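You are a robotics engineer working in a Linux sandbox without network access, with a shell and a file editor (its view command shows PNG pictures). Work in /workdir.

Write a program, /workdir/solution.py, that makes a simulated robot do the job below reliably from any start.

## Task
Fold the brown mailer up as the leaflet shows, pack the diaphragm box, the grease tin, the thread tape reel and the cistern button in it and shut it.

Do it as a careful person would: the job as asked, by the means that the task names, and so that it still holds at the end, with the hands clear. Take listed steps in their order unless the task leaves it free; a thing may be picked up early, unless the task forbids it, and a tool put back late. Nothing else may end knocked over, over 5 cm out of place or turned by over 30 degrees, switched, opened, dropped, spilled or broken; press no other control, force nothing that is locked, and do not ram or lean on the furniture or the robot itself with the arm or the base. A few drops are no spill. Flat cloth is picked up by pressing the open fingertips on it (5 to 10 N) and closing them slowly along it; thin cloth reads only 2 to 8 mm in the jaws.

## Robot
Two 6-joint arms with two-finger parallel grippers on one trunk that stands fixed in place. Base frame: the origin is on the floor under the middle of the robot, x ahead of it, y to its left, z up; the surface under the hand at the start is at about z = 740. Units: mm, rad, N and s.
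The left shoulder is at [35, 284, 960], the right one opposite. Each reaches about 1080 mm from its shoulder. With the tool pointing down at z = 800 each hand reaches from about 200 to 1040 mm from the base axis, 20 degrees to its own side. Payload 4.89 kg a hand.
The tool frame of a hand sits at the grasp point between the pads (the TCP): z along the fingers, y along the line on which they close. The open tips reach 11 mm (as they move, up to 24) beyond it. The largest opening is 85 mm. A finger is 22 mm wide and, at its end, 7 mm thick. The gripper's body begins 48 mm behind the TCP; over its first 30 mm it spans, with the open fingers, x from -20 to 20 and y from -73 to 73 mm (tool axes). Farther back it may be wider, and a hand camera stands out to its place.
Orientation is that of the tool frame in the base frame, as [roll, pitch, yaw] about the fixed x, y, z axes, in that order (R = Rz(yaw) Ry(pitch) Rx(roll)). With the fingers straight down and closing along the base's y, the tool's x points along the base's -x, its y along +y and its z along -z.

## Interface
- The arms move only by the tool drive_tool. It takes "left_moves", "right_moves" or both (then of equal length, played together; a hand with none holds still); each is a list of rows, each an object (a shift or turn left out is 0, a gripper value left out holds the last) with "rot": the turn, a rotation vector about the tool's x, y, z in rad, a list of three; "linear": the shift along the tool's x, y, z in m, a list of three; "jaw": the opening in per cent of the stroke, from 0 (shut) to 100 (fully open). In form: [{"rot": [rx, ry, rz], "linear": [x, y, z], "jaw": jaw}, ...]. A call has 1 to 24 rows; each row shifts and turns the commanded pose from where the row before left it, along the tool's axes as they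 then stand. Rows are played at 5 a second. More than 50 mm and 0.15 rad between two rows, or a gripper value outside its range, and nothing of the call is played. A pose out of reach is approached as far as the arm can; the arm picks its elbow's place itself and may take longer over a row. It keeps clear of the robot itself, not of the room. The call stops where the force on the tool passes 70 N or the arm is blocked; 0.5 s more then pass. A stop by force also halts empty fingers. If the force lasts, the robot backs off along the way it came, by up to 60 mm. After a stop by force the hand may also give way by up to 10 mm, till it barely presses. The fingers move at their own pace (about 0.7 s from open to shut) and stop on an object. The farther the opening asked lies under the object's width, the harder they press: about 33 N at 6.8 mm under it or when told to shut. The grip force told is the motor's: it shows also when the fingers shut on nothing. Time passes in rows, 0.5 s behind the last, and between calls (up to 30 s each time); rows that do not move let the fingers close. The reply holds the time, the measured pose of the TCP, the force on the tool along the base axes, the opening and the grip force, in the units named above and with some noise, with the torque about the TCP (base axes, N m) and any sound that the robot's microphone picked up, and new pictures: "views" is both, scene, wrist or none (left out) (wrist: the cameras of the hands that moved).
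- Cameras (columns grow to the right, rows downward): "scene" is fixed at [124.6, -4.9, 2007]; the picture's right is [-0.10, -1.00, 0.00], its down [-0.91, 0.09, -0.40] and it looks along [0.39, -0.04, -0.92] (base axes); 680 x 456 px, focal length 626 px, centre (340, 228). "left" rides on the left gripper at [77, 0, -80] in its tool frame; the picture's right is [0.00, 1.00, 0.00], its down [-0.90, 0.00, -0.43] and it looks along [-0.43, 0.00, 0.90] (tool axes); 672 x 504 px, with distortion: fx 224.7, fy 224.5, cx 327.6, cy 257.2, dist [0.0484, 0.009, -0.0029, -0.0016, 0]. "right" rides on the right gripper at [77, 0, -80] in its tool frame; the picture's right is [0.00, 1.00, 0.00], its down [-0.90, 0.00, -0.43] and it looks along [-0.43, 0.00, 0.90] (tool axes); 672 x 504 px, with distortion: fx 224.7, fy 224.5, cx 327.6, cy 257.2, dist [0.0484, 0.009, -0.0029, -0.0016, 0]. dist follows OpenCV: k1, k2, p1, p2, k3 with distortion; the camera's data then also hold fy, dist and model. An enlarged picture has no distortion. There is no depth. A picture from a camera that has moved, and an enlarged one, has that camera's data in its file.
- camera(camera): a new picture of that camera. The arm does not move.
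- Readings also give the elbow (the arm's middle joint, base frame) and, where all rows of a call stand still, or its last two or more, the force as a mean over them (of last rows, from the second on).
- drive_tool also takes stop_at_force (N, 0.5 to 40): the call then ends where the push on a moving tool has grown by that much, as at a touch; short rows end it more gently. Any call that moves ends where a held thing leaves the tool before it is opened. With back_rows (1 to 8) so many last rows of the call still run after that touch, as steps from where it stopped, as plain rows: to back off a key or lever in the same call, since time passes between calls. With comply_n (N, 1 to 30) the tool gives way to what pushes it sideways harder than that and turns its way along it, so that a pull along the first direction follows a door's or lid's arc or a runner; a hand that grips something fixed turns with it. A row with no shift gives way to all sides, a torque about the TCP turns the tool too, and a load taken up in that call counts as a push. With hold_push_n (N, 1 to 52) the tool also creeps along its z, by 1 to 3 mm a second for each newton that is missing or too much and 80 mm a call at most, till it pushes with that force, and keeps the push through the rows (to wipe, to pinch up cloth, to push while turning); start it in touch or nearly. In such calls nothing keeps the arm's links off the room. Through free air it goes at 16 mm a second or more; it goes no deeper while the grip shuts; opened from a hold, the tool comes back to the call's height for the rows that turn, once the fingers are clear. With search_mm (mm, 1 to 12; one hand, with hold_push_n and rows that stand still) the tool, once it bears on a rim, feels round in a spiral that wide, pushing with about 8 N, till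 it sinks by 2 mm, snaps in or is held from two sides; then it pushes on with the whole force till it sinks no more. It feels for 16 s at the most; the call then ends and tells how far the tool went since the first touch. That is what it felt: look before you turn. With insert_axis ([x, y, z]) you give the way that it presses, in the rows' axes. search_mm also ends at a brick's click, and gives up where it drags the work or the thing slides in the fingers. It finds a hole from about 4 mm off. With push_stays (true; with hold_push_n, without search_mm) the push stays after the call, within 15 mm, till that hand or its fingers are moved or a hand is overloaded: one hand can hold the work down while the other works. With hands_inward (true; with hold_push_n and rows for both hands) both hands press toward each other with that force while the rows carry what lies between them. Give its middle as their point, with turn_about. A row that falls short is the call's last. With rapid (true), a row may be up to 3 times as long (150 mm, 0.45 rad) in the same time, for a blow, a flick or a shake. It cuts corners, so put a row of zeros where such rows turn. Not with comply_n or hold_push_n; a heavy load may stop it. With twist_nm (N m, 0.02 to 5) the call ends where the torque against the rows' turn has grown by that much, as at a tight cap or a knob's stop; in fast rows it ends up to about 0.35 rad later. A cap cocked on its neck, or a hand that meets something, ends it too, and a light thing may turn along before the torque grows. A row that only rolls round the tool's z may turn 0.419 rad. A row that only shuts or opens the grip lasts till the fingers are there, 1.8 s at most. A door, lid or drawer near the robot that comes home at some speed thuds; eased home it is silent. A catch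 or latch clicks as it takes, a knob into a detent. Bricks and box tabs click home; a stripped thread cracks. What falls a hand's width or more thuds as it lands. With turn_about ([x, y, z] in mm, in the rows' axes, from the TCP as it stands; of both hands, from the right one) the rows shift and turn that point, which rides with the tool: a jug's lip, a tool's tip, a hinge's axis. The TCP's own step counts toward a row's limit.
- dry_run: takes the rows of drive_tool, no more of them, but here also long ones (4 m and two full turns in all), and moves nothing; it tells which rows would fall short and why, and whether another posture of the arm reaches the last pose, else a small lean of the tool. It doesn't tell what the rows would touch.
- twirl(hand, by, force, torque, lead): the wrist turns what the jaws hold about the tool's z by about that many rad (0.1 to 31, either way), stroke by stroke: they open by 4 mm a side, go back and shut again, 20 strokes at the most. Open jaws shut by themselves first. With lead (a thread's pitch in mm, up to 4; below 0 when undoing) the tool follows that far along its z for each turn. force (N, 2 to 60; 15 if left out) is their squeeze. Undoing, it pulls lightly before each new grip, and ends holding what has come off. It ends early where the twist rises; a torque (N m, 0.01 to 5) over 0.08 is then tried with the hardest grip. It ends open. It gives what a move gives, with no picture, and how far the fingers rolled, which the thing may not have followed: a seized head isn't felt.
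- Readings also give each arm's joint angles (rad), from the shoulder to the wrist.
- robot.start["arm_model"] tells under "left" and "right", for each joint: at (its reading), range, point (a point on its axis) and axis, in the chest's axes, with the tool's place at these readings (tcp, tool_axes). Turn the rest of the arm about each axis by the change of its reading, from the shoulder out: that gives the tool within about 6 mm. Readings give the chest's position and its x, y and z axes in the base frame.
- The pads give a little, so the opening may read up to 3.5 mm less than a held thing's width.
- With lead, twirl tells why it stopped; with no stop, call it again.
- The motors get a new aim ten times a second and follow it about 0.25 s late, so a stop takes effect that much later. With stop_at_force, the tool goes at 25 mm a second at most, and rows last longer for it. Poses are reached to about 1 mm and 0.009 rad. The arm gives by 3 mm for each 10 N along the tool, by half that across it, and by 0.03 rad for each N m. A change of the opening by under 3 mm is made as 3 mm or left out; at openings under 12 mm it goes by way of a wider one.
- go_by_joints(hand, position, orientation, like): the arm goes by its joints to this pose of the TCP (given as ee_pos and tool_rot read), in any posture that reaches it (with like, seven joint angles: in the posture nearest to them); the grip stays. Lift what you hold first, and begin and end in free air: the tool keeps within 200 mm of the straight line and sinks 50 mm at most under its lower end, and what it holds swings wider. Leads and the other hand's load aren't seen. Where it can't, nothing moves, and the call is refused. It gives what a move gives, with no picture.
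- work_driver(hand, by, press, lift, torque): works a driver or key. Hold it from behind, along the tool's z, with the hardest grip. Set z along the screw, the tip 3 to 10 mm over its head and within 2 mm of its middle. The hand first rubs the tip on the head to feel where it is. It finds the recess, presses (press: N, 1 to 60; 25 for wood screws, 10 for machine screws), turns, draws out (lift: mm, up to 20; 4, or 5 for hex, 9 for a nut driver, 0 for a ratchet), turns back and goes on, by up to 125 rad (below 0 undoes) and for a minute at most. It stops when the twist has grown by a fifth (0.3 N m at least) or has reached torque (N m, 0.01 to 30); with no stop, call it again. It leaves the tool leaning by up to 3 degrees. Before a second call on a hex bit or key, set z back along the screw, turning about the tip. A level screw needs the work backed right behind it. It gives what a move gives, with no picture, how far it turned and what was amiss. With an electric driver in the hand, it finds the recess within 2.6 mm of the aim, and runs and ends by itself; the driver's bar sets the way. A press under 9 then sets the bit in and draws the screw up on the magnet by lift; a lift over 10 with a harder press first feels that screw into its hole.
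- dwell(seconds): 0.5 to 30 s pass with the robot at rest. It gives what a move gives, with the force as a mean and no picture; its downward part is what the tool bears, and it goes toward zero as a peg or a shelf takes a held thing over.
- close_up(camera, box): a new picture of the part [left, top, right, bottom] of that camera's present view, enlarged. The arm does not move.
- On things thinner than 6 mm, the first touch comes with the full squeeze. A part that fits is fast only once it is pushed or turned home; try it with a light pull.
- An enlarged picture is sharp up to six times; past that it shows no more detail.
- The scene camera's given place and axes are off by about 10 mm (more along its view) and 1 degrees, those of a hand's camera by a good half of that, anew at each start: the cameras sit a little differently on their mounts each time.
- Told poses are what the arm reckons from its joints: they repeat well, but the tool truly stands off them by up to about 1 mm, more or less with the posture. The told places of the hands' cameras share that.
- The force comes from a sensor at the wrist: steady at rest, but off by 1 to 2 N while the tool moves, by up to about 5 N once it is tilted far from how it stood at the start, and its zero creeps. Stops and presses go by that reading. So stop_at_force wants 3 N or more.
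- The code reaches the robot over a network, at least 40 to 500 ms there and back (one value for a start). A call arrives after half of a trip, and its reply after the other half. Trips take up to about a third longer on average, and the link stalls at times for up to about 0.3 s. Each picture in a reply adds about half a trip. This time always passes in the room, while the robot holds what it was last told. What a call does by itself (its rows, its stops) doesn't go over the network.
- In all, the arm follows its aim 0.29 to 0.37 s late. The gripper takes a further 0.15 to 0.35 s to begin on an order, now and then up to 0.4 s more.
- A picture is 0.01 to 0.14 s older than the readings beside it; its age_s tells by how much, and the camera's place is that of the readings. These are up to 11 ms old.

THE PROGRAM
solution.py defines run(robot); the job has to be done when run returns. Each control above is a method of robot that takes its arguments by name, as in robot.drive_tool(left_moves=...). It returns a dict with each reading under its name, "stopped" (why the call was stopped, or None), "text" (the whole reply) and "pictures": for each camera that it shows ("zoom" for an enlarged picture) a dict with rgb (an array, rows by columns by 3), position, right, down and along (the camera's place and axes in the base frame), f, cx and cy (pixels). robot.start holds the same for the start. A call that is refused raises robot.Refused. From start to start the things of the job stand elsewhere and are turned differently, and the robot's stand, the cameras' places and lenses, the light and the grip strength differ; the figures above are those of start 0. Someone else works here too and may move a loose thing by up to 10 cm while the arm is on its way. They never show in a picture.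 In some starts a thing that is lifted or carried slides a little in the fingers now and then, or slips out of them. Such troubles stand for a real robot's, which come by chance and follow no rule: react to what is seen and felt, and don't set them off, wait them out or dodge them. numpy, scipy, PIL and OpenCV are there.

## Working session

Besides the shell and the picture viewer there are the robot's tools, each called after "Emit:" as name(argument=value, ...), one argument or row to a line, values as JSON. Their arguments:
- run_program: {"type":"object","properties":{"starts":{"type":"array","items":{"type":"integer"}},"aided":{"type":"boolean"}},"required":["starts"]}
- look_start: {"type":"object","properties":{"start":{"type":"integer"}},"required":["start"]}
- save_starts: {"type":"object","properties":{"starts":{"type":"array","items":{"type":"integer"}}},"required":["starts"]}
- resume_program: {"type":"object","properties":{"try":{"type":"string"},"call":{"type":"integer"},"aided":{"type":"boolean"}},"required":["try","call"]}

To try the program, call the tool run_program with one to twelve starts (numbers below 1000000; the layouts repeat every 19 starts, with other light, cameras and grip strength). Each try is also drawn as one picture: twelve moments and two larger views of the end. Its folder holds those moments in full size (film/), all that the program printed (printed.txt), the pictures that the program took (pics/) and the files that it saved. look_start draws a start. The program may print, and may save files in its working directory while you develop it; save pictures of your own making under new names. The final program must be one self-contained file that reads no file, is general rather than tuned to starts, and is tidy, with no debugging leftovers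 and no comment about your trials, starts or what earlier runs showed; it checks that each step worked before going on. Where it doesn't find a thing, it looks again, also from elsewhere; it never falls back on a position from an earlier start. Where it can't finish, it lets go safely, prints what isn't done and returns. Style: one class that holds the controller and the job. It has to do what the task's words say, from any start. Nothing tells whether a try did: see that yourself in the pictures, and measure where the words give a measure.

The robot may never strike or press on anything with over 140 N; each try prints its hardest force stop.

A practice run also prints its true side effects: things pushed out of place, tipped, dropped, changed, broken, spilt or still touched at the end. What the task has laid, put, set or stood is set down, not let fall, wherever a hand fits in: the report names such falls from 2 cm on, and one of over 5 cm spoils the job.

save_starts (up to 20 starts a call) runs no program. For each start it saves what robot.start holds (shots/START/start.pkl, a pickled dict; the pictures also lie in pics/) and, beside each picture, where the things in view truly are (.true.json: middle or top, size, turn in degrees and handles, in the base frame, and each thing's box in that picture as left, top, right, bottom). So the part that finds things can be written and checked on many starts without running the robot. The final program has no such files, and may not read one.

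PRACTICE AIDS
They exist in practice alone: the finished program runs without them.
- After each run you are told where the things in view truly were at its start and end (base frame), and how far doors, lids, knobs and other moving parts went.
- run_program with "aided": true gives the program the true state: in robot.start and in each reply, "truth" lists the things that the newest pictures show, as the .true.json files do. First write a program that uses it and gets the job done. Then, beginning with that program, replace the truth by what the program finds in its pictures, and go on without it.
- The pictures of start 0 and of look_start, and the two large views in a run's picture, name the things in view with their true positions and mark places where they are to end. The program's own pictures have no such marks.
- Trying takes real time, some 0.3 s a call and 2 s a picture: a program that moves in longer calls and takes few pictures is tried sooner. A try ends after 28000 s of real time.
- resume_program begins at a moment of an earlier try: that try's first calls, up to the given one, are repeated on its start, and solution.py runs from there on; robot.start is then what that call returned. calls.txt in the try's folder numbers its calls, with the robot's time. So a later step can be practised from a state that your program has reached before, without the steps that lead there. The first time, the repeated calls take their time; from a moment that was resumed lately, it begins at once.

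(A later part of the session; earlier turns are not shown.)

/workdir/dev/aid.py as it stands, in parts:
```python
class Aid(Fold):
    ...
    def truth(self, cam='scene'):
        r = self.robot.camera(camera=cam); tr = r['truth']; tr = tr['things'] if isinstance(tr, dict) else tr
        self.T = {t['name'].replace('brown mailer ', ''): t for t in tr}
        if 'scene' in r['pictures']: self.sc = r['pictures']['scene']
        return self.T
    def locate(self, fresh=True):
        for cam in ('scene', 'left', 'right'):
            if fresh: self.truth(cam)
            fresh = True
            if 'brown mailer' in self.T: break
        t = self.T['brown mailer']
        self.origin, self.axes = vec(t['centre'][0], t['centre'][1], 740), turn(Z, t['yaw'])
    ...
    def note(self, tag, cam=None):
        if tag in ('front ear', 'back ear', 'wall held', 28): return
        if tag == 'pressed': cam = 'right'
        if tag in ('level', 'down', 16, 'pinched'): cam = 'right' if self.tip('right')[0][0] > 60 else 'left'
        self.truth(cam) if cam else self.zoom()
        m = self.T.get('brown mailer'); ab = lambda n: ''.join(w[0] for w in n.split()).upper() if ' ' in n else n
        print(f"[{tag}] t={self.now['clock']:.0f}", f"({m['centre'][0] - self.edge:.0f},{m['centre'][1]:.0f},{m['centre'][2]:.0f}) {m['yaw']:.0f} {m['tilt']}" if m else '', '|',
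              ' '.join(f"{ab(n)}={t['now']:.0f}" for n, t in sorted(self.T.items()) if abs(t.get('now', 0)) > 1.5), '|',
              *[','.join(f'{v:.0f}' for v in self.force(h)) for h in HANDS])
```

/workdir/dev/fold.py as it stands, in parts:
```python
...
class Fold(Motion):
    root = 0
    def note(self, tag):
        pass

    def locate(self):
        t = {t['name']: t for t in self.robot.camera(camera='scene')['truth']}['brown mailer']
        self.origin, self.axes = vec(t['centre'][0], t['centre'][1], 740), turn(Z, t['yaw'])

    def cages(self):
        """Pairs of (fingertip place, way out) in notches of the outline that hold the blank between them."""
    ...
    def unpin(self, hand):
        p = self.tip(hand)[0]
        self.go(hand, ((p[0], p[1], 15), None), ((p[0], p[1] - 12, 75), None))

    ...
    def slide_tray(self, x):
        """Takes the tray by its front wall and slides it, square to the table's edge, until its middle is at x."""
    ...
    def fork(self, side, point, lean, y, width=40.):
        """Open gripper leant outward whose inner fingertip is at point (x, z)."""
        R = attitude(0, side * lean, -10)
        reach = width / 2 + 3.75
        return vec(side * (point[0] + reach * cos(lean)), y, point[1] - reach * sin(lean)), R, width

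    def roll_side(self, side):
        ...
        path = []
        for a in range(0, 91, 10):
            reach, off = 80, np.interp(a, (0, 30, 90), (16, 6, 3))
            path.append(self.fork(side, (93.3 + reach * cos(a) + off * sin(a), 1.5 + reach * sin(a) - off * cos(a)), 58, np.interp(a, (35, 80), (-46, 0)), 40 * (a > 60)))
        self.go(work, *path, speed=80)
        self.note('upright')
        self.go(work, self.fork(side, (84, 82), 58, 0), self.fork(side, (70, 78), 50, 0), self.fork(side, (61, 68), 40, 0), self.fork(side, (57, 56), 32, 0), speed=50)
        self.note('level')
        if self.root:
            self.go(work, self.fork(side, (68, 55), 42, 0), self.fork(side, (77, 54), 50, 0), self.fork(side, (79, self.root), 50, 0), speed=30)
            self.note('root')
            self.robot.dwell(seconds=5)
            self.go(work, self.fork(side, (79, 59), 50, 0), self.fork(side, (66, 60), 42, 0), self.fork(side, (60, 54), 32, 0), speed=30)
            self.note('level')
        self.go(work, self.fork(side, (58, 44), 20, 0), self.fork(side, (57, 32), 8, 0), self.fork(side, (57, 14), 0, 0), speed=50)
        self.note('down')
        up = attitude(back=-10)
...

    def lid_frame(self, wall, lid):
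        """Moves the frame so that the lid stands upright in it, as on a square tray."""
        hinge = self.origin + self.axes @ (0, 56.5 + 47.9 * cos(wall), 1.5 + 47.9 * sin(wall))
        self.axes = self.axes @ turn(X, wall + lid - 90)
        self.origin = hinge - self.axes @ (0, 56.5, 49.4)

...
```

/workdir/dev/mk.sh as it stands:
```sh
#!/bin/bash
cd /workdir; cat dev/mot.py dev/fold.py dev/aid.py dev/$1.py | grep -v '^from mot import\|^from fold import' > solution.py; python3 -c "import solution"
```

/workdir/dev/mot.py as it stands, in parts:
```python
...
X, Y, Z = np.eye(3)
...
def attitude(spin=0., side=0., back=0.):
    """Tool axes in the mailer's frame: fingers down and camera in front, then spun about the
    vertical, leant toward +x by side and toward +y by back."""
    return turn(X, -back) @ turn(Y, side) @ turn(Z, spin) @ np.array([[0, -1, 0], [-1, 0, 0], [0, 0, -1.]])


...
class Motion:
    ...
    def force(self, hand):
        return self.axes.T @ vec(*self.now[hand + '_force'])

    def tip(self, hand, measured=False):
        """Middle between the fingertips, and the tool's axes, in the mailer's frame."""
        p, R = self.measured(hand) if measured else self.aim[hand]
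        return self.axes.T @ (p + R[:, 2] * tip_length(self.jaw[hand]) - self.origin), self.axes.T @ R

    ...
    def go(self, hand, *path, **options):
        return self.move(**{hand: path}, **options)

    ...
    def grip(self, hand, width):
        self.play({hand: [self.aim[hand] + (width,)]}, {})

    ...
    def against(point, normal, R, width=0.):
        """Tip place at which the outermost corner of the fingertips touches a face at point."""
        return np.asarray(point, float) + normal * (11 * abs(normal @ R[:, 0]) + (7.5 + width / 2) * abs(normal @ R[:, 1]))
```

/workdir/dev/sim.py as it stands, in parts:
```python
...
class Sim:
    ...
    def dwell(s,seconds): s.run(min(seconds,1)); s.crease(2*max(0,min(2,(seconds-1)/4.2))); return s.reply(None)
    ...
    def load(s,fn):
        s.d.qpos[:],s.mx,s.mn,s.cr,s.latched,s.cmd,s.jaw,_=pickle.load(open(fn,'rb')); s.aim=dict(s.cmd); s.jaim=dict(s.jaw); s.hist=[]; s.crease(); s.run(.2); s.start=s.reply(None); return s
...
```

Emit:
resume_program(
  try="026_start18",
  call=73,
  aided=true,
)

```text
start 18: the program ran to its end; ended at 175 s after 23 calls; force stops 0; side effects: kit box is still touched; kit box right inner is still touched; picture: runs/028_start18/film.png
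truly, at the start (base frame, mm): brown mailer middle [656.0, 37.0, 741.0], turned -76.0 degrees; diaphragm box middle [865.0, 408.0, 749.0], turned -35.0 degrees; brown mailer inside top [660.0, 38.0, 743.0], turned -76.0 degrees; grease tin middle [636.0, 511.0, 749.0], turned -24.0 degrees; thread tape reel middle [636.0, -249.0, 748.0], turned 114.0 degrees; cistern button middle [795.0, -183.0, 749.0], turned -34.0 degrees; brown mailer right inner wall middle [696.0, -130.0, 741.0], turned to 0.0 degrees (shut 90.0, open 0.0); brown mailer right wall top middle [690.0, -104.0, 741.0], turned to 0.0 degrees (shut 90.0, open 0.0); brown mailer right outer wall middle [684.0, -77.0, 741.0], turned to -0.0 degrees (shut 90.0, open 0.0); brown mailer right front ear middle [606.0, -93.0, 741.0], turned to -0.0 degrees (shut 90.0, open 0.0); brown mailer right back ear middle [760.0, -56.0, 741.0], turned to 0.0 degrees (shut 90.0, open 0.0); brown mailer left inner wall middle [615.0, 204.0, 741.0], turned to 0.0 degrees (shut 90.0, open 0.0); brown mailer front wall middle [578.0, 18.0, 741.0], turned to 0.0 degrees (shut 90.0, open 0.0); brown mailer left wall top middle [621.0, 177.0, 741.0], turned to 0.0 degrees (shut 90.0, open 0.0); brown mailer right lid wing middle [836.0, -21.0, 741.0], turned to 0.0 degrees (shut 90.0, open 0.0); brown mailer back wall middle [734.0, 56.0, 741.0], turned to -0.0 degrees (shut 90.0, open 0.0)
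truly, at the end (base frame, mm): brown mailer middle [536.0, 37.0, 741.0], turned -90.0 degrees; diaphragm box middle [865.0, 408.0, 749.0], turned -35.0 degrees; brown mailer inside top [540.0, 37.0, 743.0], turned -90.0 degrees; grease tin middle [636.0, 511.0, 749.0], turned -24.0 degrees; thread tape reel middle [636.0, -249.0, 748.0], turned 114.0 degrees; cistern button middle [795.0, -183.0, 749.0], turned -34.0 degrees; brown mailer right inner wall middle [535.0, -50.0, 767.0], turned to 100.6 degrees (shut 90.0, open 0.0); brown mailer right outer wall middle [535.0, -57.0, 766.0], turned to 89.6 degrees (shut 90.0, open 0.0); brown mailer right wall top middle [535.0, -53.0, 790.0], turned to 79.8 degrees (shut 90.0, open 0.0); brown mailer right front ear middle [502.0, -53.0, 766.0], turned to 89.5 degrees (shut 90.0, open 0.0); brown mailer right back ear middle [569.0, -53.0, 766.0], turned to 89.5 degrees (shut 90.0, open 0.0); brown mailer left front ear middle [502.0, 131.0, 766.0], turned to 80.2 degrees (shut 90.0, open 0.0); brown mailer left back ear middle [570.0, 132.0, 766.0], turned to 78.2 degrees (shut 90.0, open 0.0); brown mailer front wall middle [478.0, 37.0, 765.0], turned to 86.5 degrees (shut 90.0, open 0.0); brown mailer left outer wall middle [536.0, 154.0, 742.0], turned to 0.1 degrees (shut 90.0, open 0.0); brown mailer back wall middle [594.0, 37.0, 766.0], turned to 85.1 degrees (shut 90.0, open 0.0)
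truly, parts that move: brown mailer right inner wall turns from 90 (shut) to 0 (open) degrees: 0 at the start, 0 to 100.8 on the way, 100.6 at the end; brown mailer right wall top turns from 90 (shut) to 0 (open) degrees: 0 at the start, 0 to 94.3 on the way, 79.8 at the end; brown mailer right outer wall turns from 90 (shut) to 0 (open) degrees: -0 at the start, -0 to 90.2 on the way, 89.6 at the end; brown mailer right front ear turns from 90 (shut) to 0 (open) degrees: -0 at the start, -0 to 89.7 on the way, 89.5 at the end; brown mailer right back ear turns from 90 (shut) to 0 (open) degrees: 0 at the start, 0 to 89.7 on the way, 89.5 at the end; brown mailer left inner wall turns from 90 (shut) to 0 (open) degrees: 0 at the start, 0 to 0 on the way, 0 at the end; brown mailer front wall turns from 90 (shut) to 0 (open) degrees: 0 at the start, 0 to 86.6 on the way, 86.5 at the end; brown mailer left wall top turns from 90 (shut) to 0 (open) degrees: 0 at the start, 0 to 0 on the way, 0 at the end
start OW/WT/IW 90.2 90.5 56.4 FW/BW 86.6 84.4 [81.7 -3.2 15.4] 40.0 0.8 [-0.7  0.5  2.4]
70 OW/WT/IW 88.6 94.3 64.7 FW/BW 86.6 85.1 [85.7 -0.8 12.5] 32.3 1.1 [-2.3 -0.9  0.4]
80 OW/WT/IW 88.7 78.0 90.5 FW/BW 86.6 85.2 [88.6  0.  13.7] 22.9 4.0 [-7.6 -1.8  1.1]
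86 OW/WT/IW 89.5 79.0 100.6 FW/BW 86.5 85.1 [93.1  0.7 13.7] 16.7 1.2 [-1.9  0.2 -0.3]
87 OW/WT/IW 89.6 79.6 100.8 FW/BW 86.5 85.1 [93.6  0.5 13.7] 14.1 0.5 [-1.9 -0.3  0. ]
88 OW/WT/IW 89.6 79.6 100.8 FW/BW 86.5 85.1 [94.   0.5 13.7] 14.1 1.6 [-3.1 -0.2 -0.1]
89 OW/WT/IW 89.6 79.7 100.7 FW/BW 86.5 85.1 [95.5  0.4 13.7] 14.1 1.6 [-3.   0.1 -0.3]
90 OW/WT/IW 89.6 79.7 100.7 FW/BW 86.5 85.1 [95.9  0.3 13.7] 14.3 1.7 [-3.4  0.3 -0.2]
91 OW/WT/IW 89.6 79.8 100.6 FW/BW 86.5 85.1 [98.   0.1 13.4] 14.1 0.8 [-2.   0.1 -0.8]
92.5 OW/WT/IW 89.6 79.8 100.6 FW/BW 86.5 85.1 [98.5  0.1 13.4] 14.1 1.4 [-3.3  0.1 -0.2]
later OW/WT/IW 89.6 79.8 100.6 FW/BW 86.5 85.1 [98.5  0.1 13.4] 14.1 1.4 [-3.3  0.1 -0.2]
```

```bash
cd /workdir; tail -5 runs/028_start18/calls.txt; cat > dev/e11.py <<'E'
def run(robot):
    j = Aid(robot)
    j.locate(); side=1; work='right'
    def show(tag):
        j.truth('right'); a=lambda n: j.T.get(n,{}).get('now')
        print(tag, 'OW/WT/IW', a('right outer wall'), a('right wall top'), a('right inner wall'), 'FW/BW', a('front wall'), a('back wall'), np.round(j.tip(work, True)[0], 1), j.now['right_grip_width'], j.now['right_grasp_force'], np.round(j.force(work),1), j.T.get('brown mailer',{}).get('centre'))
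        return a
    show('start')
    up = attitude(0, 0, -10)
    j.go(work, ((89, 0, 13), up, 24), speed=30); show('open')
    robot.dwell(seconds=2); a = show('later')
    if a('right inner wall') + a('right wall top') < 172: return
    j.go(work, ((89, -8, 70), up)); show('up')
    j.grip(work, 0); j.note('x'); j.truth('left')
    for z in (53, 50, 47, 43, 38):
        j.go(work, (j.against((87, 0, z), Z, up), up), speed=20); show(z)
    print(j.now['text'])
    j.go(work, ((89, -8, 70), up)); show('up')
    robot.dwell(seconds=5); show('later')
E
dev/mk.sh e11
```

```text
92 170.1 s camera
93 171.2 s drive_tool
94 171.2 s camera
95 174.8 s dwell
96 174.9 s camera
```

Emit:
resume_program(
  try="028_start18",
  call=96,
  aided=true,
)

```text
start 18: the program ran to its end; ended at 196 s after 25 calls; force stops 0; side effects: kit box is still touched; picture: runs/029_start18/film.png
truly, at the start (base frame, mm): brown mailer middle [656.0, 37.0, 741.0], turned -76.0 degrees; diaphragm box middle [865.0, 408.0, 749.0], turned -35.0 degrees; brown mailer inside top [660.0, 38.0, 743.0], turned -76.0 degrees; grease tin middle [636.0, 511.0, 749.0], turned -24.0 degrees; thread tape reel middle [636.0, -249.0, 748.0], turned 114.0 degrees; cistern button middle [795.0, -183.0, 749.0], turned -34.0 degrees; brown mailer right inner wall middle [696.0, -130.0, 741.0], turned to 0.0 degrees (shut 90.0, open 0.0); brown mailer right wall top middle [690.0, -104.0, 741.0], turned to 0.0 degrees (shut 90.0, open 0.0); brown mailer right outer wall middle [684.0, -77.0, 741.0], turned to -0.0 degrees (shut 90.0, open 0.0); brown mailer right front ear middle [606.0, -93.0, 741.0], turned to -0.0 degrees (shut 90.0, open 0.0); brown mailer right back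 ear middle [760.0, -56.0, 741.0], turned to 0.0 degrees (shut 90.0, open 0.0); brown mailer left inner wall middle [615.0, 204.0, 741.0], turned to 0.0 degrees (shut 90.0, open 0.0); brown mailer front wall middle [578.0, 18.0, 741.0], turned to 0.0 degrees (shut 90.0, open 0.0); brown mailer left wall top middle [621.0, 177.0, 741.0], turned to 0.0 degrees (shut 90.0, open 0.0); brown mailer right lid wing middle [836.0, -21.0, 741.0], turned to 0.0 degrees (shut 90.0, open 0.0); brown mailer back wall middle [734.0, 56.0, 741.0], turned to -0.0 degrees (shut 90.0, open 0.0)
truly, at the end (base frame, mm): brown mailer middle [535.0, 37.0, 741.0], turned -90.0 degrees; diaphragm box middle [865.0, 408.0, 749.0], turned -35.0 degrees; brown mailer inside top [539.0, 37.0, 743.0], turned -90.0 degrees; grease tin middle [636.0, 511.0, 749.0], turned -24.0 degrees; thread tape reel middle [636.0, -249.0, 748.0], turned 114.0 degrees; cistern button middle [795.0, -183.0, 749.0], turned -34.0 degrees; brown mailer right wall top middle [535.0, -53.0, 789.0], turned to 94.5 degrees (shut 90.0, open 0.0); brown mailer left front ear middle [502.0, 131.0, 765.0], turned to 80.1 degrees (shut 90.0, open 0.0); brown mailer left back ear middle [569.0, 132.0, 765.0], turned to 78.2 degrees (shut 90.0, open 0.0); brown mailer right outer wall middle [535.0, -57.0, 766.0], turned to 89.4 degrees (shut 90.0, open 0.0); brown mailer right lid wing middle [591.0, -62.0, 846.0], turned to 14.3 degrees (shut 90.0, open 0.0); brown mailer right inner wall middle [535.0, -49.0, 765.0], turned to 84.6 degrees (shut 90.0, open 0.0); brown mailer right front ear middle [503.0, -53.0, 765.0], turned to 89.5 degrees (shut 90.0, open 0.0); brown mailer front wall middle [478.0, 37.0, 765.0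], turned to 88.2 degrees (shut 90.0, open 0.0); brown mailer left outer wall middle [535.0, 155.0, 742.0], turned to 0.1 degrees (shut 90.0, open 0.0); brown mailer back wall middle [593.0, 37.0, 766.0], turned to 88.1 degrees (shut 90.0, open 0.0)
truly, parts that move: brown mailer right inner wall turns from 90 (shut) to 0 (open) degrees: 0 at the start, 0 to 100.8 on the way, 84.6 at the end; brown mailer right wall top turns from 90 (shut) to 0 (open) degrees: 0 at the start, 0 to 94.8 on the way, 94.5 at the end; brown mailer right outer wall turns from 90 (shut) to 0 (open) degrees: -0 at the start, -0 to 90.2 on the way, 89.4 at the end; brown mailer right front ear turns from 90 (shut) to 0 (open) degrees: -0 at the start, -0 to 89.7 on the way, 89.5 at the end; brown mailer right back ear turns from 90 (shut) to 0 (open) degrees: 0 at the start, 0 to 89.7 on the way, 89.5 at the end; brown mailer left inner wall turns from 90 (shut) to 0 (open) degrees: 0 at the start, 0 to 0 on the way, 0 at the end; brown mailer front wall turns from 90 (shut) to 0 (open) degrees: 0 at the start, 0 to 88.2 on the way, 88.2 at the end; brown mailer left wall top turns from 90 (shut) to 0 (open) degrees: 0 at the start, 0 to 0 on the way, 0 at the end
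start OW/WT/IW 89.6 79.8 100.6 FW/BW 86.5 85.1 [92.6 -1.  13.5] 14.1 1.0 [-3.1  0.4 -0.4] [536.0, 37.0, 741.0]
open OW/WT/IW 89.5 79.8 99.2 FW/BW 86.5 85.1 [89.5  0.  12.6] 24.0 0.1 [ 0.3 -0.2  0.6] [536.0, 37.0, 741.0]
later OW/WT/IW 89.5 79.8 99.2 FW/BW 86.5 85.1 [89.5  0.  12.6] 24.0 0.1 [ 0.3 -0.2  0.6] [536.0, 37.0, 741.0]
up OW/WT/IW 89.5 79.8 99.2 FW/BW 86.5 85.1 [89.7 -8.1 70.3] 24.0 0.1 [-0.1 -0.4  0.1] [536.0, 37.0, 741.0]
[x] t=182 (16,37,741) -90 0 | BW=85 FW=86 LBE=78 LFE=80 RFE=90 RIW=99 RLW=14 ROW=90 RWT=80 | 0,-1,5 -0,-0,-0
53 OW/WT/IW 89.5 79.8 99.2 FW/BW 86.5 None [87.5  0.2 55.2] 0.0 28.0 [ 0.1 -0.4  0.1] [536.0, 37.0, 741.0]
   TEXT heard: click, click
50 OW/WT/IW 89.5 80.5 98.5 FW/BW 87.3 None [87.3  0.2 53.4] 0.0 27.6 [-0.6 -0.4  2.7] [536.0, 37.0, 741.0]
47 OW/WT/IW 89.5 80.5 98.5 FW/BW 88.0 None [87.1  0.2 53.1] 0.0 26.9 [ 0.5 -1.4  8.6] [536.0, 37.0, 741.0]
43 OW/WT/IW 89.5 82.5 96.6 FW/BW 88.1 None [86.9  0.2 52.7] 0.0 27.1 [-0.6 -3.2 16.9] [536.0, 37.0, 741.0]
38 OW/WT/IW 89.7 94.8 85.7 FW/BW 88.1 None [86.8  0.2 51.4] 0.0 26.5 [-0.5 -4.9 25.6] [536.0, 37.0, 741.0]
clock: 188.9
left_ee_pos: [533.9, 84.9, 768.9]
left_tool_rot: [-3.054, 0.323, 2.348]
left_force: [1.1, 0.2, 3.9]
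left_torque: [0.01, -0.03, 0.0]
left_grip_width: 0.0
left_grasp_force: 28.8
left_joint angles: [0.283, 0.543, 0.0, 2.133, 2.916, 1.337, -0.497]
left_elbow: [269.0, 351.9, 1324.1]
right_ee_pos: [532.1, -49.7, 815.3]
right_tool_rot: [-3.139, 0.171, 3.14]
right_force: [-4.9, 0.5, 25.6]
right_torque: [-0.16, 0.3, 0.03]
right_grip_width: 0.0
right_grasp_force: 26.5
right_joint angles: [0.473, 0.485, 0.0, 1.946, 2.583, 1.649, 0.468]
right_elbow: [234.1, -322.9, 1336.2]
right joints allow a turn about the tool's z of: [2.443, -3.491]
chest position: [-0.5, 0.1, 960.0]
chest axes: [[1.0, 0.0, 0.0006], [0.0, 1.0, 0.0], [-0.0006, 0.0, 1.0]]
up OW/WT/IW 89.4 94.5 84.6 FW/BW 88.1 88.1 [89.9 -8.  69.3] 0.0 27.7 [-0.3 -0.2  0.3] [535.0, 37.0, 741.0]
later OW/WT/IW 89.4 94.5 84.6 FW/BW 88.2 88.1 [89.9 -8.  69.3] 0.0 27.7 [-0.3 -0.2  0.3] [535.0, 37.0, 741.0]
```

```bash
cd /workdir
sed -n 56,68p runs/026_start18/calls.txt; python3 - <<'E'
s=open('/workdir/dev/fold.py').read()
a=s.index("        if self.root:"); b=s.index("    def lid_frame(")
s=s[:a]+'''        self.go(work, self.fork(side, (56, 44), 20, 0), self.fork(side, (56, 32), 8, 0), self.fork(side, (57, 14), 0, 0), self.fork(side, (72, 13), -5, 0), speed=50)
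        self.go(work, self.fork(side, (86, 13), -5, 0), self.fork(side, (74, 13), -5, 0), speed=10)
        self.note('in slot')
        up = attitude(back=-10)
        self.go(work, self.fork(side, (70, 20), 0, -2), ((side * 88, -12, 72), up))
        self.grip(work, 0)
        self.go(work, (self.against((side * 86, 0, 55), Z, up), up), speed=60)
        self.go(work, (self.against((side * 86, 0, 35), Z, up), up), speed=20)
        self.note('home')
        self.go(work, ((side * 88, -4, 60), up), ((side * 120, -20, 120), attitude(0, side * 15, -10)))
        self.unpin(other)
        self.go(other, ((-side * 90, -20, 140), attitude(0, -side * 20)))
        self.note('side')

'''+s[b:]
s=s.replace("    root = 0\n","")
open('/workdir/dev/fold.py','w').write(s)
s=open('/workdir/dev/aid.py').read()
s=s.replace("('level', 'down', 16, 'pinched')","('level', 'in slot', 'home')")
open('/workdir/dev/aid.py','w').write(s)
open('/workdir/dev/e11.py','w').write('''def run(robot):
    j = Aid(robot)
    try:
        j.locate(); j.roll_side(1)
        j.locate(False); j.roll_side(-1)
        j.locate(False); j.slide_tray(j.edge + 100); j.note('slid')
    except Trouble as e:
        print('TROUBLE', e); j.note('x')
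''')
E
dev/mk.sh e11; sed -n '/def roll_side/,/def lid_frame/p' dev/fold.py
```

```text
56 130.3 s drive_tool
57 130.3 s close_up
58 134.3 s drive_tool
59 136.0 s drive_tool
60 137.5 s drive_tool
61 139.1 s drive_tool
62 140.4 s drive_tool
63 141.8 s drive_tool
64 141.9 s camera
65 145.7 s drive_tool
66 147.1 s drive_tool
67 148.8 s drive_tool
68 152.8 s drive_tool
    def roll_side(self, side):
        work, other = HANDS[::-side]
        post = attitude(-side * 45, -side * 16, -9)
        self.move(**{other: [((-side * 60, -10, 120), post, 0), ((-side * 32, 4, 20), post)],
                     work: [self.fork(side, (220, 120), 40, -46, 0), self.fork(side, (220, 25), 58, -48, 0)]})
        self.pin(other, -side * 38, 4, post, 14)
        self.go(work, self.fork(side, (210, -20), 58, -48, 0), self.fork(side, (175, -20), 58, -48, 0), speed=100)
        path = []
        for a in range(0, 91, 10):
            reach, off = 80, np.interp(a, (0, 30, 90), (16, 6, 3))
            path.append(self.fork(side, (93.3 + reach * cos(a) + off * sin(a), 1.5 + reach * sin(a) - off * cos(a)), 58, np.interp(a, (35, 80), (-46, 0)), 40 * (a > 60)))
        self.go(work, *path, speed=80)
        self.note('upright')
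        self.go(work, self.fork(side, (84, 82), 58, 0), self.fork(side, (70, 78), 50, 0), self.fork(side, (61, 68), 40, 0), self.fork(side, (57, 56), 32, 0), speed=50)
        self.note('level')
        self.go(work, self.fork(side, (56, 44), 20, 0), self.fork(side, (56, 32), 8, 0), self.fork(side, (57, 14), 0, 0), self.fork(side, (72, 13), -5, 0), speed=50)
        self.go(work, self.fork(side, (86, 13), -5, 0), self.fork(side, (74, 13), -5, 0), speed=10)
        self.note('in slot')
        up = attitude(back=-10)
        self.go(work, self.fork(side, (70, 20), 0, -2), ((side * 88, -12, 72), up))
        self.grip(work, 0)
        self.go(work, (self.against((side * 86, 0, 55), Z, up), up), speed=60)
        self.go(work, (self.against((side * 86, 0, 35), Z, up), up), speed=20)
        self.note('home')
        self.go(work, ((side * 88, -4, 60), up), ((side * 120, -20, 120), attitude(0, side * 15, -10)))
        self.unpin(other)
        self.go(other, ((-side * 90, -20, 140), attitude(0, -side * 20)))
        self.note('side')

    def lid_frame(self, wall, lid):
```

Emit:
resume_program(
  try="026_start18",
  call=63,
  aided=true,
)

```text
start 18: the program ran to its end; ended at 213 s after 46 calls; force stops 0; side effects: none; picture: runs/030_start18/film.png
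truly, at the start (base frame, mm): brown mailer middle [656.0, 37.0, 741.0], turned -76.0 degrees; diaphragm box middle [865.0, 408.0, 749.0], turned -35.0 degrees; brown mailer inside top [660.0, 38.0, 743.0], turned -76.0 degrees; grease tin middle [636.0, 511.0, 749.0], turned -24.0 degrees; thread tape reel middle [636.0, -249.0, 748.0], turned 114.0 degrees; cistern button middle [795.0, -183.0, 749.0], turned -34.0 degrees; brown mailer right inner wall middle [696.0, -130.0, 741.0], turned to 0.0 degrees (shut 90.0, open 0.0); brown mailer right wall top middle [690.0, -104.0, 741.0], turned to 0.0 degrees (shut 90.0, open 0.0); brown mailer right outer wall middle [684.0, -77.0, 741.0], turned to -0.0 degrees (shut 90.0, open 0.0); brown mailer right front ear middle [606.0, -93.0, 741.0], turned to -0.0 degrees (shut 90.0, open 0.0); brown mailer right back ear middle [760.0, -56.0, 741.0], turned to 0.0 degrees (shut 90.0, open 0.0); brown mailer left inner wall middle [615.0, 204.0, 741.0], turned to 0.0 degrees (shut 90.0, open 0.0); brown mailer front wall middle [578.0, 18.0, 741.0], turned to 0.0 degrees (shut 90.0, open 0.0); brown mailer left wall top middle [621.0, 177.0, 741.0], turned to 0.0 degrees (shut 90.0, open 0.0); brown mailer right lid wing middle [836.0, -21.0, 741.0], turned to 0.0 degrees (shut 90.0, open 0.0); brown mailer back wall middle [734.0, 56.0, 741.0], turned to -0.0 degrees (shut 90.0, open 0.0)
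truly, at the end (base frame, mm): brown mailer middle [619.0, 43.0, 741.0], turned -90.0 degrees; diaphragm box middle [865.0, 408.0, 749.0], turned -35.0 degrees; brown mailer inside top [623.0, 43.0, 743.0], turned -90.0 degrees; grease tin middle [636.0, 511.0, 749.0], turned -24.0 degrees; thread tape reel middle [636.0, -249.0, 748.0], turned 114.0 degrees; cistern button middle [795.0, -183.0, 749.0], turned -34.0 degrees; brown mailer right wall top middle [619.0, -47.0, 789.0], turned to 93.1 degrees (shut 90.0, open 0.0); brown mailer front wall middle [563.0, 43.0, 765.0], turned to 90.2 degrees (shut 90.0, open 0.0); brown mailer right front ear middle [587.0, -47.0, 764.0], turned to 89.5 degrees (shut 90.0, open 0.0); brown mailer right inner wall middle [619.0, -44.0, 766.0], turned to 86.0 degrees (shut 90.0, open 0.0); brown mailer right outer wall middle [619.0, -51.0, 766.0], turned to 89.4 degrees (shut 90.0, open 0.0); brown mailer right lid wing middle [675.0, -56.0, 846.0], turned to 14.3 degrees (shut 90.0, open 0.0); brown mailer lid middle [679.0, 43.0, 844.0], turned to 0.4 degrees (shut 90.0, open 0.0); brown mailer tuck flap middle [681.0, 43.0, 920.0], turned to -0.0 degrees (shut 90.0, open 0.0); brown mailer right back ear middle [652.0, -47.0, 765.0], turned to 89.5 degrees (shut 90.0, open 0.0); brown mailer back wall middle [676.0, 43.0, 766.0], turned to 88.0 degrees (shut 90.0, open 0.0)
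truly, parts that move: brown mailer right inner wall turns from 90 (shut) to 0 (open) degrees: 0 at the start, 0 to 104.1 on the way, 86 at the end; brown mailer right wall top turns from 90 (shut) to 0 (open) degrees: 0 at the start, 0 to 93.8 on the way, 93.1 at the end; brown mailer right outer wall turns from 90 (shut) to 0 (open) degrees: -0 at the start, -0 to 90.5 on the way, 89.4 at the end; brown mailer right front ear turns from 90 (shut) to 0 (open) degrees: -0 at the start, -64.2 to 160.2 on the way, 89.5 at the end; brown mailer right back ear turns from 90 (shut) to 0 (open) degrees: 0 at the start, -62.2 to 154.2 on the way, 89.5 at the end; brown mailer left inner wall turns from 90 (shut) to 0 (open) degrees: 0 at the start, 0 to 106.5 on the way, 106.2 at the end; brown mailer front wall turns from 90 (shut) to 0 (open) degrees: 0 at the start, -3 to 156.2 on the way, 90.2 at the end; brown mailer left wall top turns from 90 (shut) to 0 (open) degrees: 0 at the start, -0.5 to 97.7 on the way, 70 at the end
[upright] t=153 (15,43,741) -90 0 | BW=82 FW=87 LBE=78 LFE=80 RBE=88 RIW=4 RLW=14 ROW=84 RWT=5 | 4,-6,30 2,-2,1
[level] t=155 (15,43,741) -90 0 | BW=83 FW=87 LBE=78 LFE=80 RBE=90 RFE=90 RIW=13 ROW=90 RWT=72 | 5,-5,30 3,-1,4
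[in slot] t=161 (15,43,741) -90 0 | BW=85 FW=87 LBE=78 LFE=80 RBE=90 RFE=90 RIW=104 ROW=90 RWT=75 | 5,-5,30 0,0,0
   TEXT heard: click, click
[home] t=167 (15,44,741) -90 0 | BW=87 FW=88 LBE=78 LFE=80 RBE=90 RFE=90 RIW=87 RLW=14 ROW=90 RWT=94 | 4,-2,29 1,-5,32
[side] t=172 (15,45,741) -90 0 | LFE=80 RBE=90 RFE=90 RIW=86 RLW=14 ROW=89 RWT=93 | -0,-0,0 0,-1,0
[upright] t=182 (15,44,741) -90 0 | FW=88 LFE=89 LIW=4 LOW=85 LWT=5 RBE=90 RFE=90 RIW=86 ROW=89 RWT=93 | -1,-1,0 -4,-5,27
[level] t=184 (16,44,741) -90 0 | LBE=90 LFE=90 LIW=11 LOW=90 LWT=76 RBE=90 RFE=90 RIW=86 ROW=89 RWT=93 | -2,-0,3 -4,-4,26
[in slot] t=190 (16,45,741) -90 0 | LBE=90 LFE=90 LIW=106 LOW=90 LWT=70 RBE=90 RFE=90 RIW=86 ROW=89 RWT=93 | -1,0,1 -6,-3,26
[home] t=196 (16,44,741) -90 0 | LBE=90 LFE=90 LIW=106 LOW=90 LWT=70 RBE=90 RFE=90 RIW=86 ROW=89 RWT=93 | -0,-6,35 -5,-1,25
[side] t=201 (16,43,741) -90 0 | LBE=90 LFE=90 LIW=106 LOW=90 LWT=70 RFE=90 RLW=14 RWT=93 | -0,-0,1 0,-0,0
[slid] t=213 (99,43,741) -90 0 | BW=88 FW=90 RBE=90 RFE=90 RIW=86 RLW=14 ROW=89 RWT=93 | 0,-0,1 0,-0,0
```

```bash
cd /workdir; python3 - <<'E'
s=open('/workdir/dev/fold.py').read()
a=s.index("        self.go(work, self.fork(side, (86, 13), -5, 0)"); b=s.index("        self.grip(work, 0)\n        self.go(work, (self.against((side * 86")
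s=s[:a]+'''        up = attitude(back=-10)
        self.go(work, ((side * 91, 0, 12), up, 22), speed=30)
        self.grip(work, 0)
        self.note('pinched')
        self.grip(work, 26)
        self.note('in slot')
        self.go(work, ((side * 89, -12, 72), up))
'''+s[b:]
open('/workdir/dev/fold.py','w').write(s)
s=open('/workdir/dev/aid.py').read()
s=s.replace("('level', 'in slot', 'home')","('pinched', 'in slot', 'home')").replace("'wall held', 28)","'wall held', 'upright', 'level', 'side')")
open('/workdir/dev/aid.py','w').write(s)
E
dev/mk.sh e11
```

```text
(no output)
```

Emit:
resume_program(
  try="026_start18",
  call=63,
  aided=true,
)

```text
start 18: the program ran to its end; ended at 216 s after 46 calls; force stops 0; side effects: none; picture: runs/031_start18/film.png
truly, at the start (base frame, mm): brown mailer middle [656.0, 37.0, 741.0], turned -76.0 degrees; diaphragm box middle [865.0, 408.0, 749.0], turned -35.0 degrees; brown mailer inside top [660.0, 38.0, 743.0], turned -76.0 degrees; grease tin middle [636.0, 511.0, 749.0], turned -24.0 degrees; thread tape reel middle [636.0, -249.0, 748.0], turned 114.0 degrees; cistern button middle [795.0, -183.0, 749.0], turned -34.0 degrees; brown mailer right inner wall middle [696.0, -130.0, 741.0], turned to 0.0 degrees (shut 90.0, open 0.0); brown mailer right wall top middle [690.0, -104.0, 741.0], turned to 0.0 degrees (shut 90.0, open 0.0); brown mailer right outer wall middle [684.0, -77.0, 741.0], turned to -0.0 degrees (shut 90.0, open 0.0); brown mailer right front ear middle [606.0, -93.0, 741.0], turned to -0.0 degrees (shut 90.0, open 0.0); brown mailer right back ear middle [760.0, -56.0, 741.0], turned to 0.0 degrees (shut 90.0, open 0.0); brown mailer left inner wall middle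 [615.0, 204.0, 741.0], turned to 0.0 degrees (shut 90.0, open 0.0); brown mailer front wall middle [578.0, 18.0, 741.0], turned to 0.0 degrees (shut 90.0, open 0.0); brown mailer left wall top middle [621.0, 177.0, 741.0], turned to 0.0 degrees (shut 90.0, open 0.0); brown mailer right lid wing middle [836.0, -21.0, 741.0], turned to 0.0 degrees (shut 90.0, open 0.0); brown mailer back wall middle [734.0, 56.0, 741.0], turned to -0.0 degrees (shut 90.0, open 0.0)
truly, at the end (base frame, mm): brown mailer middle [619.0, 44.0, 741.0], turned -90.0 degrees; diaphragm box middle [865.0, 408.0, 749.0], turned -35.0 degrees; brown mailer inside top [623.0, 44.0, 743.0], turned -90.0 degrees; grease tin middle [636.0, 511.0, 749.0], turned -24.0 degrees; thread tape reel middle [636.0, -249.0, 748.0], turned 114.0 degrees; cistern button middle [795.0, -183.0, 749.0], turned -34.0 degrees; brown mailer right wall top middle [619.0, -46.0, 789.0], turned to 93.0 degrees (shut 90.0, open 0.0); brown mailer front wall middle [563.0, 44.0, 765.0], turned to 90.1 degrees (shut 90.0, open 0.0); brown mailer right front ear middle [587.0, -46.0, 764.0], turned to 89.5 degrees (shut 90.0, open 0.0); brown mailer right inner wall middle [619.0, -42.0, 766.0], turned to 86.1 degrees (shut 90.0, open 0.0); brown mailer right outer wall middle [619.0, -49.0, 766.0], turned to 89.4 degrees (shut 90.0, open 0.0); brown mailer right lid wing middle [672.0, -54.0, 846.0], turned to 14.3 degrees (shut 90.0, open 0.0); brown mailer lid middle [677.0, 44.0, 844.0], turned to 0.4 degrees (shut 90.0, open 0.0); brown mailer tuck flap middle [677.0, 44.0, 920.0], turned to -0.0 degrees (shut 90.0, open 0.0); brown mailer right back ear middle [651.0, -46.0, 765.0], turned to 89.5 degrees (shut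 90.0, open 0.0); brown mailer back wall middle [676.0, 44.0, 766.0], turned to 89.2 degrees (shut 90.0, open 0.0)
truly, parts that move: brown mailer right inner wall turns from 90 (shut) to 0 (open) degrees: 0 at the start, 0 to 110.3 on the way, 86.1 at the end; brown mailer right wall top turns from 90 (shut) to 0 (open) degrees: 0 at the start, 0 to 93.9 on the way, 93 at the end; brown mailer right outer wall turns from 90 (shut) to 0 (open) degrees: -0 at the start, -0 to 90.5 on the way, 89.4 at the end; brown mailer right front ear turns from 90 (shut) to 0 (open) degrees: -0 at the start, -0 to 90.1 on the way, 89.5 at the end; brown mailer right back ear turns from 90 (shut) to 0 (open) degrees: 0 at the start, 0 to 90.2 on the way, 89.5 at the end; brown mailer left inner wall turns from 90 (shut) to 0 (open) degrees: 0 at the start, 0 to 107.3 on the way, 92.9 at the end; brown mailer front wall turns from 90 (shut) to 0 (open) degrees: 0 at the start, 0 to 90.1 on the way, 90.1 at the end; brown mailer left wall top turns from 90 (shut) to 0 (open) degrees: 0 at the start, -0.5 to 97.9 on the way, 86.2 at the end
[pinched] t=160 (15,43,741) -90 0 | BW=85 FW=87 LBE=78 LFE=80 RBE=90 RFE=90 RIW=110 ROW=90 RWT=70 | 6,-4,30 -8,1,3
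[in slot] t=163 (15,43,741) -90 0 | BW=85 FW=87 LBE=78 LFE=80 RBE=90 RFE=90 RIW=108 ROW=90 RWT=71 | 5,-4,30 0,-0,0
   TEXT heard: click, click
[home] t=169 (15,43,741) -90 0 | BW=88 FW=88 LBE=78 LFE=80 RBE=90 RFE=90 RIW=87 RLW=14 ROW=90 RWT=94 | 5,-2,28 1,-6,31
[pinched] t=191 (16,45,741) -90 0 | LBE=90 LFE=90 LIW=107 LOW=90 LWT=73 RBE=89 RFE=89 RIW=86 ROW=89 RWT=93 | -5,-1,10 -4,-3,27
[in slot] t=193 (17,45,741) -90 0 | LBE=90 LFE=90 LIW=103 LOW=90 LWT=76 RBE=89 RFE=90 RIW=86 ROW=89 RWT=93 | -0,0,1 -3,-3,28
   TEXT heard: click, click
[home] t=199 (17,45,741) -90 0 | LBE=90 LFE=90 LIW=94 LOW=89 LWT=86 RBE=90 RFE=90 RIW=86 ROW=89 RWT=93 | 9,-3,21 -4,-2,27
[slid] t=216 (99,44,741) -90 0 | BW=89 FW=90 RBE=90 RFE=90 RIW=86 RLW=14 ROW=89 RWT=93 | 1,-0,1 0,0,-0
```

```bash
cd /workdir
tail -2 runs/031_start18/calls.txt; python3 - <<'E'
import json,glob
for n in range(19):
    T={}
    for f in glob.glob(f'/workdir/shots/{n}/pics/*.true.json'):
        d=json.load(open(f)); d=d['things'] if isinstance(d,dict) else d
        for t in d: T[t['name']]=t
    if n==0: print([k for k in T if 'mailer' not in k]); print({k:v for k,v in T.items() if 'mailer' not in k})
    g=lambda k:(lambda t:f"({t['centre'][0]:.0f},{t['centre'][1]:.0f},{t.get('yaw',0):.0f})" if t else '-')(T.get(k))
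    print(n,*[g(k) for k in ['brown mailer','diaphragm box','grease tin','thread tape reel','cistern button']],[g(k) for k in T if 'mailer' not in k and k not in ('diaphragm box','grease tin','thread tape reel','cistern button')])
E
cat dev/edge0.py | head -30
```

```text
108 216.2 s drive_tool
109 216.2 s close_up
['diaphragm box', 'grease tin', 'thread tape reel', 'cistern button']
{'diaphragm box': {'name': 'diaphragm box', 'centre': [437.0, 273.0, 749.0], 'size': [56.0, 44.0, 19.0], 'yaw': 145.0, 'tilt': 0, 'foot_top_z': [740.0, 759.0], 'box': [351, 108, 400, 164]}, 'grease tin': {'name': 'grease tin', 'centre': [745.0, 180.0, 749.0], 'size': [45.0, 45.0, 19.0], 'yaw': -62.0, 'tilt': 0, 'foot_top_z': [740.0, 759.0], 'box': [305, 292, 327, 314]}, 'thread tape reel': {'name': 'thread tape reel', 'centre': [576.0, -262.0, 748.0], 'size': [52.0, 52.0, 17.0], 'yaw': -103.0, 'tilt': 0, 'foot_top_z': [740.0, 757.0], 'box': [17, 202, 72, 237]}, 'cistern button': {'name': 'cistern button', 'centre': [686.0, -256.0, 749.0], 'size': [50.0, 50.0, 19.0], 'yaw': -88.0, 'tilt': 0, 'foot_top_z': [740.0, 759.0], 'box': [61, 265, 101, 291]}}
0 (535,37,-104) (437,273,145) (745,180,-62) (576,-262,-103) (686,-256,-88) []
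1 (685,-229,-106) (701,196,27) (916,-53,-158) (690,-480,-83) (772,-492,54) []
2 (567,23,-58) (640,393,-18) (547,288,73) (582,-389,57) (696,-296,82) []
3 (759,26,-12) (674,349,34) (535,202,34) (602,-330,131) (882,-295,41) []
4 (694,-13,153) (589,301,-40) (754,149,95) (758,-356,-71) (651,-330,-157) []
5 (736,55,65) (511,268,-72) (673,355,136) (784,-314,-174) (764,-197,16) []
6 (659,110,-76) (833,322,-34) (541,469,-89) (588,-285,-179) (568,-124,110) []
7 (725,99,-115) (891,319,-107) (655,376,-29) (688,-238,136) (563,-119,-100) []
8 (778,-122,77) (996,332,-126) (792,180,65) (644,-346,117) (813,-383,97) []
9 (571,46,-69) (614,321,-30) (705,270,15) (571,-238,-128) (740,-180,111) []
10 (763,157,75) (764,400,-170) (657,478,-129) (571,-207,131) (787,-137,175) []
11 (612,57,-90) (563,340,-45) (613,461,11) (578,-212,-37) (480,-148,33) []
12 (625,6,-133) (695,236,-75) (573,292,169) (582,-243,117) (707,-316,-132) []
13 (744,148,90) (572,350,135) (652,369,-75) (592,-140,-53) (607,-253,26) []
14 (536,13,-83) (611,294,132) (477,226,18) (580,-389,-153) (706,-204,130) []
15 (652,53,45) (588,404,-43) (767,320,-39) (736,-323,-17) (745,-129,138) []
16 (668,69,153) (744,221,110) (604,350,-111) (786,-165,9) (688,-311,122) []
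17 (605,-138,-128) (795,137,-149) (545,195,-157) (525,-441,-56) (636,-421,-61) []
18 (656,37,-76) (865,408,-35) (636,511,-24) (636,-249,114) (795,-183,-34) []
import sys,json,pickle,numpy as np,cv2
sys.path.insert(0,'dev')
from topdown import proj
from sim import PAN
from scipy.optimize import least_squares
from scipy.spatial.transform import Rotation as Rot
out=[]
for s in (0,11,14,18):
    c=pickle.load(open(f'shots/{s}/start.pkl','rb'))['pictures']['scene']
    T={t['name']:t for t in json.load(open(f'shots/{s}/pics/000_scene.true.json'))['things']}
    m=T['brown mailer']; a=np.radians(m['yaw']); R=np.array([[np.cos(a),-np.sin(a)],[np.sin(a),np.cos(a)]])
    x1=m['centre'][0]+60; y1=m['centre'][1]+220
    X,Y=np.meshgrid(x1-np.arange(280),y1-np.arange(440),indexing='ij'); u,v=proj(c,np.stack([X,Y,np.full_like(X,741)],-1))
    im=cv2.remap(c['rgb'],u.astype('f4'),v.astype('f4'),cv2.INTER_CUBIC)[...,::-1].copy()
    M=np.zeros((280,440),np.uint8)
    for n,p in PAN.items():
        P=np.array(p[3])@R.T+m['centre'][:2]; cv2.fillPoly(M,[np.round(np.c_[y1-P[:,1],x1-P[:,0]]*16).astype(np.int32)],255,8,4)
    f=im.astype('f4'); g=(f[...,2]-f[...,0])/(f.sum(2)+1)
    r=cv2.matchTemplate(g,M[30:-30,30:-30].astype('f4'),cv2.TM_CCOEFF_NORMED); dy,dx=np.array(np.unravel_index(r.argmax(),r.shape))-30
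    im=cv2.warpAffine(im,np.float32([[1,0,-dx],[0,1,-dy]]),(440,280))
    cv2.drawContours(im,cv2.findContours(M,0,1)[0],-1,(0,255,0),1)
    for x in range(int(x1-280)//10*10+10,int(x1-100),10): cv2.line(im,(0,int(x1-x)),(8,int(x1-x)),(0,255,255)); cv2.putText(im,str(x),(10,int(x1-x)+3),0,.3,(0,255,255))
    pr=im[:,45:400].astype('f4').mean((1,2)); d=np.abs(np.diff(pr)); k=np.argsort(-d[130:245])[:4]+130
    print(s,dy,dx,x1-k-.5); out.append(im)
cv2.imwrite('/tmp/a.png',np.vstack([np.hstack(out[:2]),np.hstack(out[2:])]))
```

```bash
cd /workdir; cat runs/026_start18/pics/094_right.json | head -c 900; echo; cat > /tmp/g.py <<'E'
import cv2,json,numpy as np
# back-project own-finger picture onto the plane tool x = const, drawn in (y, z) tool mm
def plane(fn,x0):
    c=json.load(open(fn+'.json')); im=cv2.imread(fn+'.png')
    S=4; ys=np.arange(-85,85,1/S); zs=np.arange(-75,35,1/S); Y,Zz=np.meshgrid(ys,zs)
    P=np.stack([np.full_like(Y,x0),Y,Zz],-1)-[77,0,-80]
    al=np.array([-.43,0,.9]); al/=np.linalg.norm(al); dn=np.array([-al[2],0,al[0]])
    Q=np.stack([P[...,1],P@dn,P@al],-1).reshape(-1,3)
    K=np.array([[c.get('f',224.7),0,c['cx']],[0,c['fy'],c['cy']],[0,0,1.]])
    uv=cv2.projectPoints(Q,np.zeros(3),np.zeros(3),K,np.array(c['dist']))[0].reshape(*Y.shape,2).astype('f4')
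    o=cv2.remap(im,uv[...,0],uv[...,1],1); o=(255*(o/255.)**.5).astype('u1')
    for y in range(-80,81,10): cv2.line(o,((y+85)*S,0),((y+85)*S,999),(0,255,255),1); cv2.putText(o,str(y),((y+85)*S+1,10),0,.35,(0,0,255))
    for z in range(-70,31,10): cv2.line(o,(0,(z+75)*S),(999,(z+75)*S),(0,255,255),1); cv2.putText(o,str(z),(0,(z+75)*S-2),0,.35,(0,0,255))
    return o
cv2.imwrite('/tmp/a.png',np.hstack([plane('/workdir/runs/026_start18/pics/094_right',-12),plane('/workdir/runs/026_start18/pics/094_right',12)]))
E
python3 /tmp/g.py
```

```text
{"position": [438.4, -38.2, 843.4], "right": [-0.0004, 1.0, 0.0004], "down": [0.8159, 0.0001, 0.5782], "along": [0.5782, 0.0005, -0.8159], "f": 224.7, "cx": 327.6, "cy": 257.2, "fy": 224.5, "dist": [0.0484, 0.009, -0.0029, -0.0016, 0], "model": "radial", "age_s": 0.052}
```

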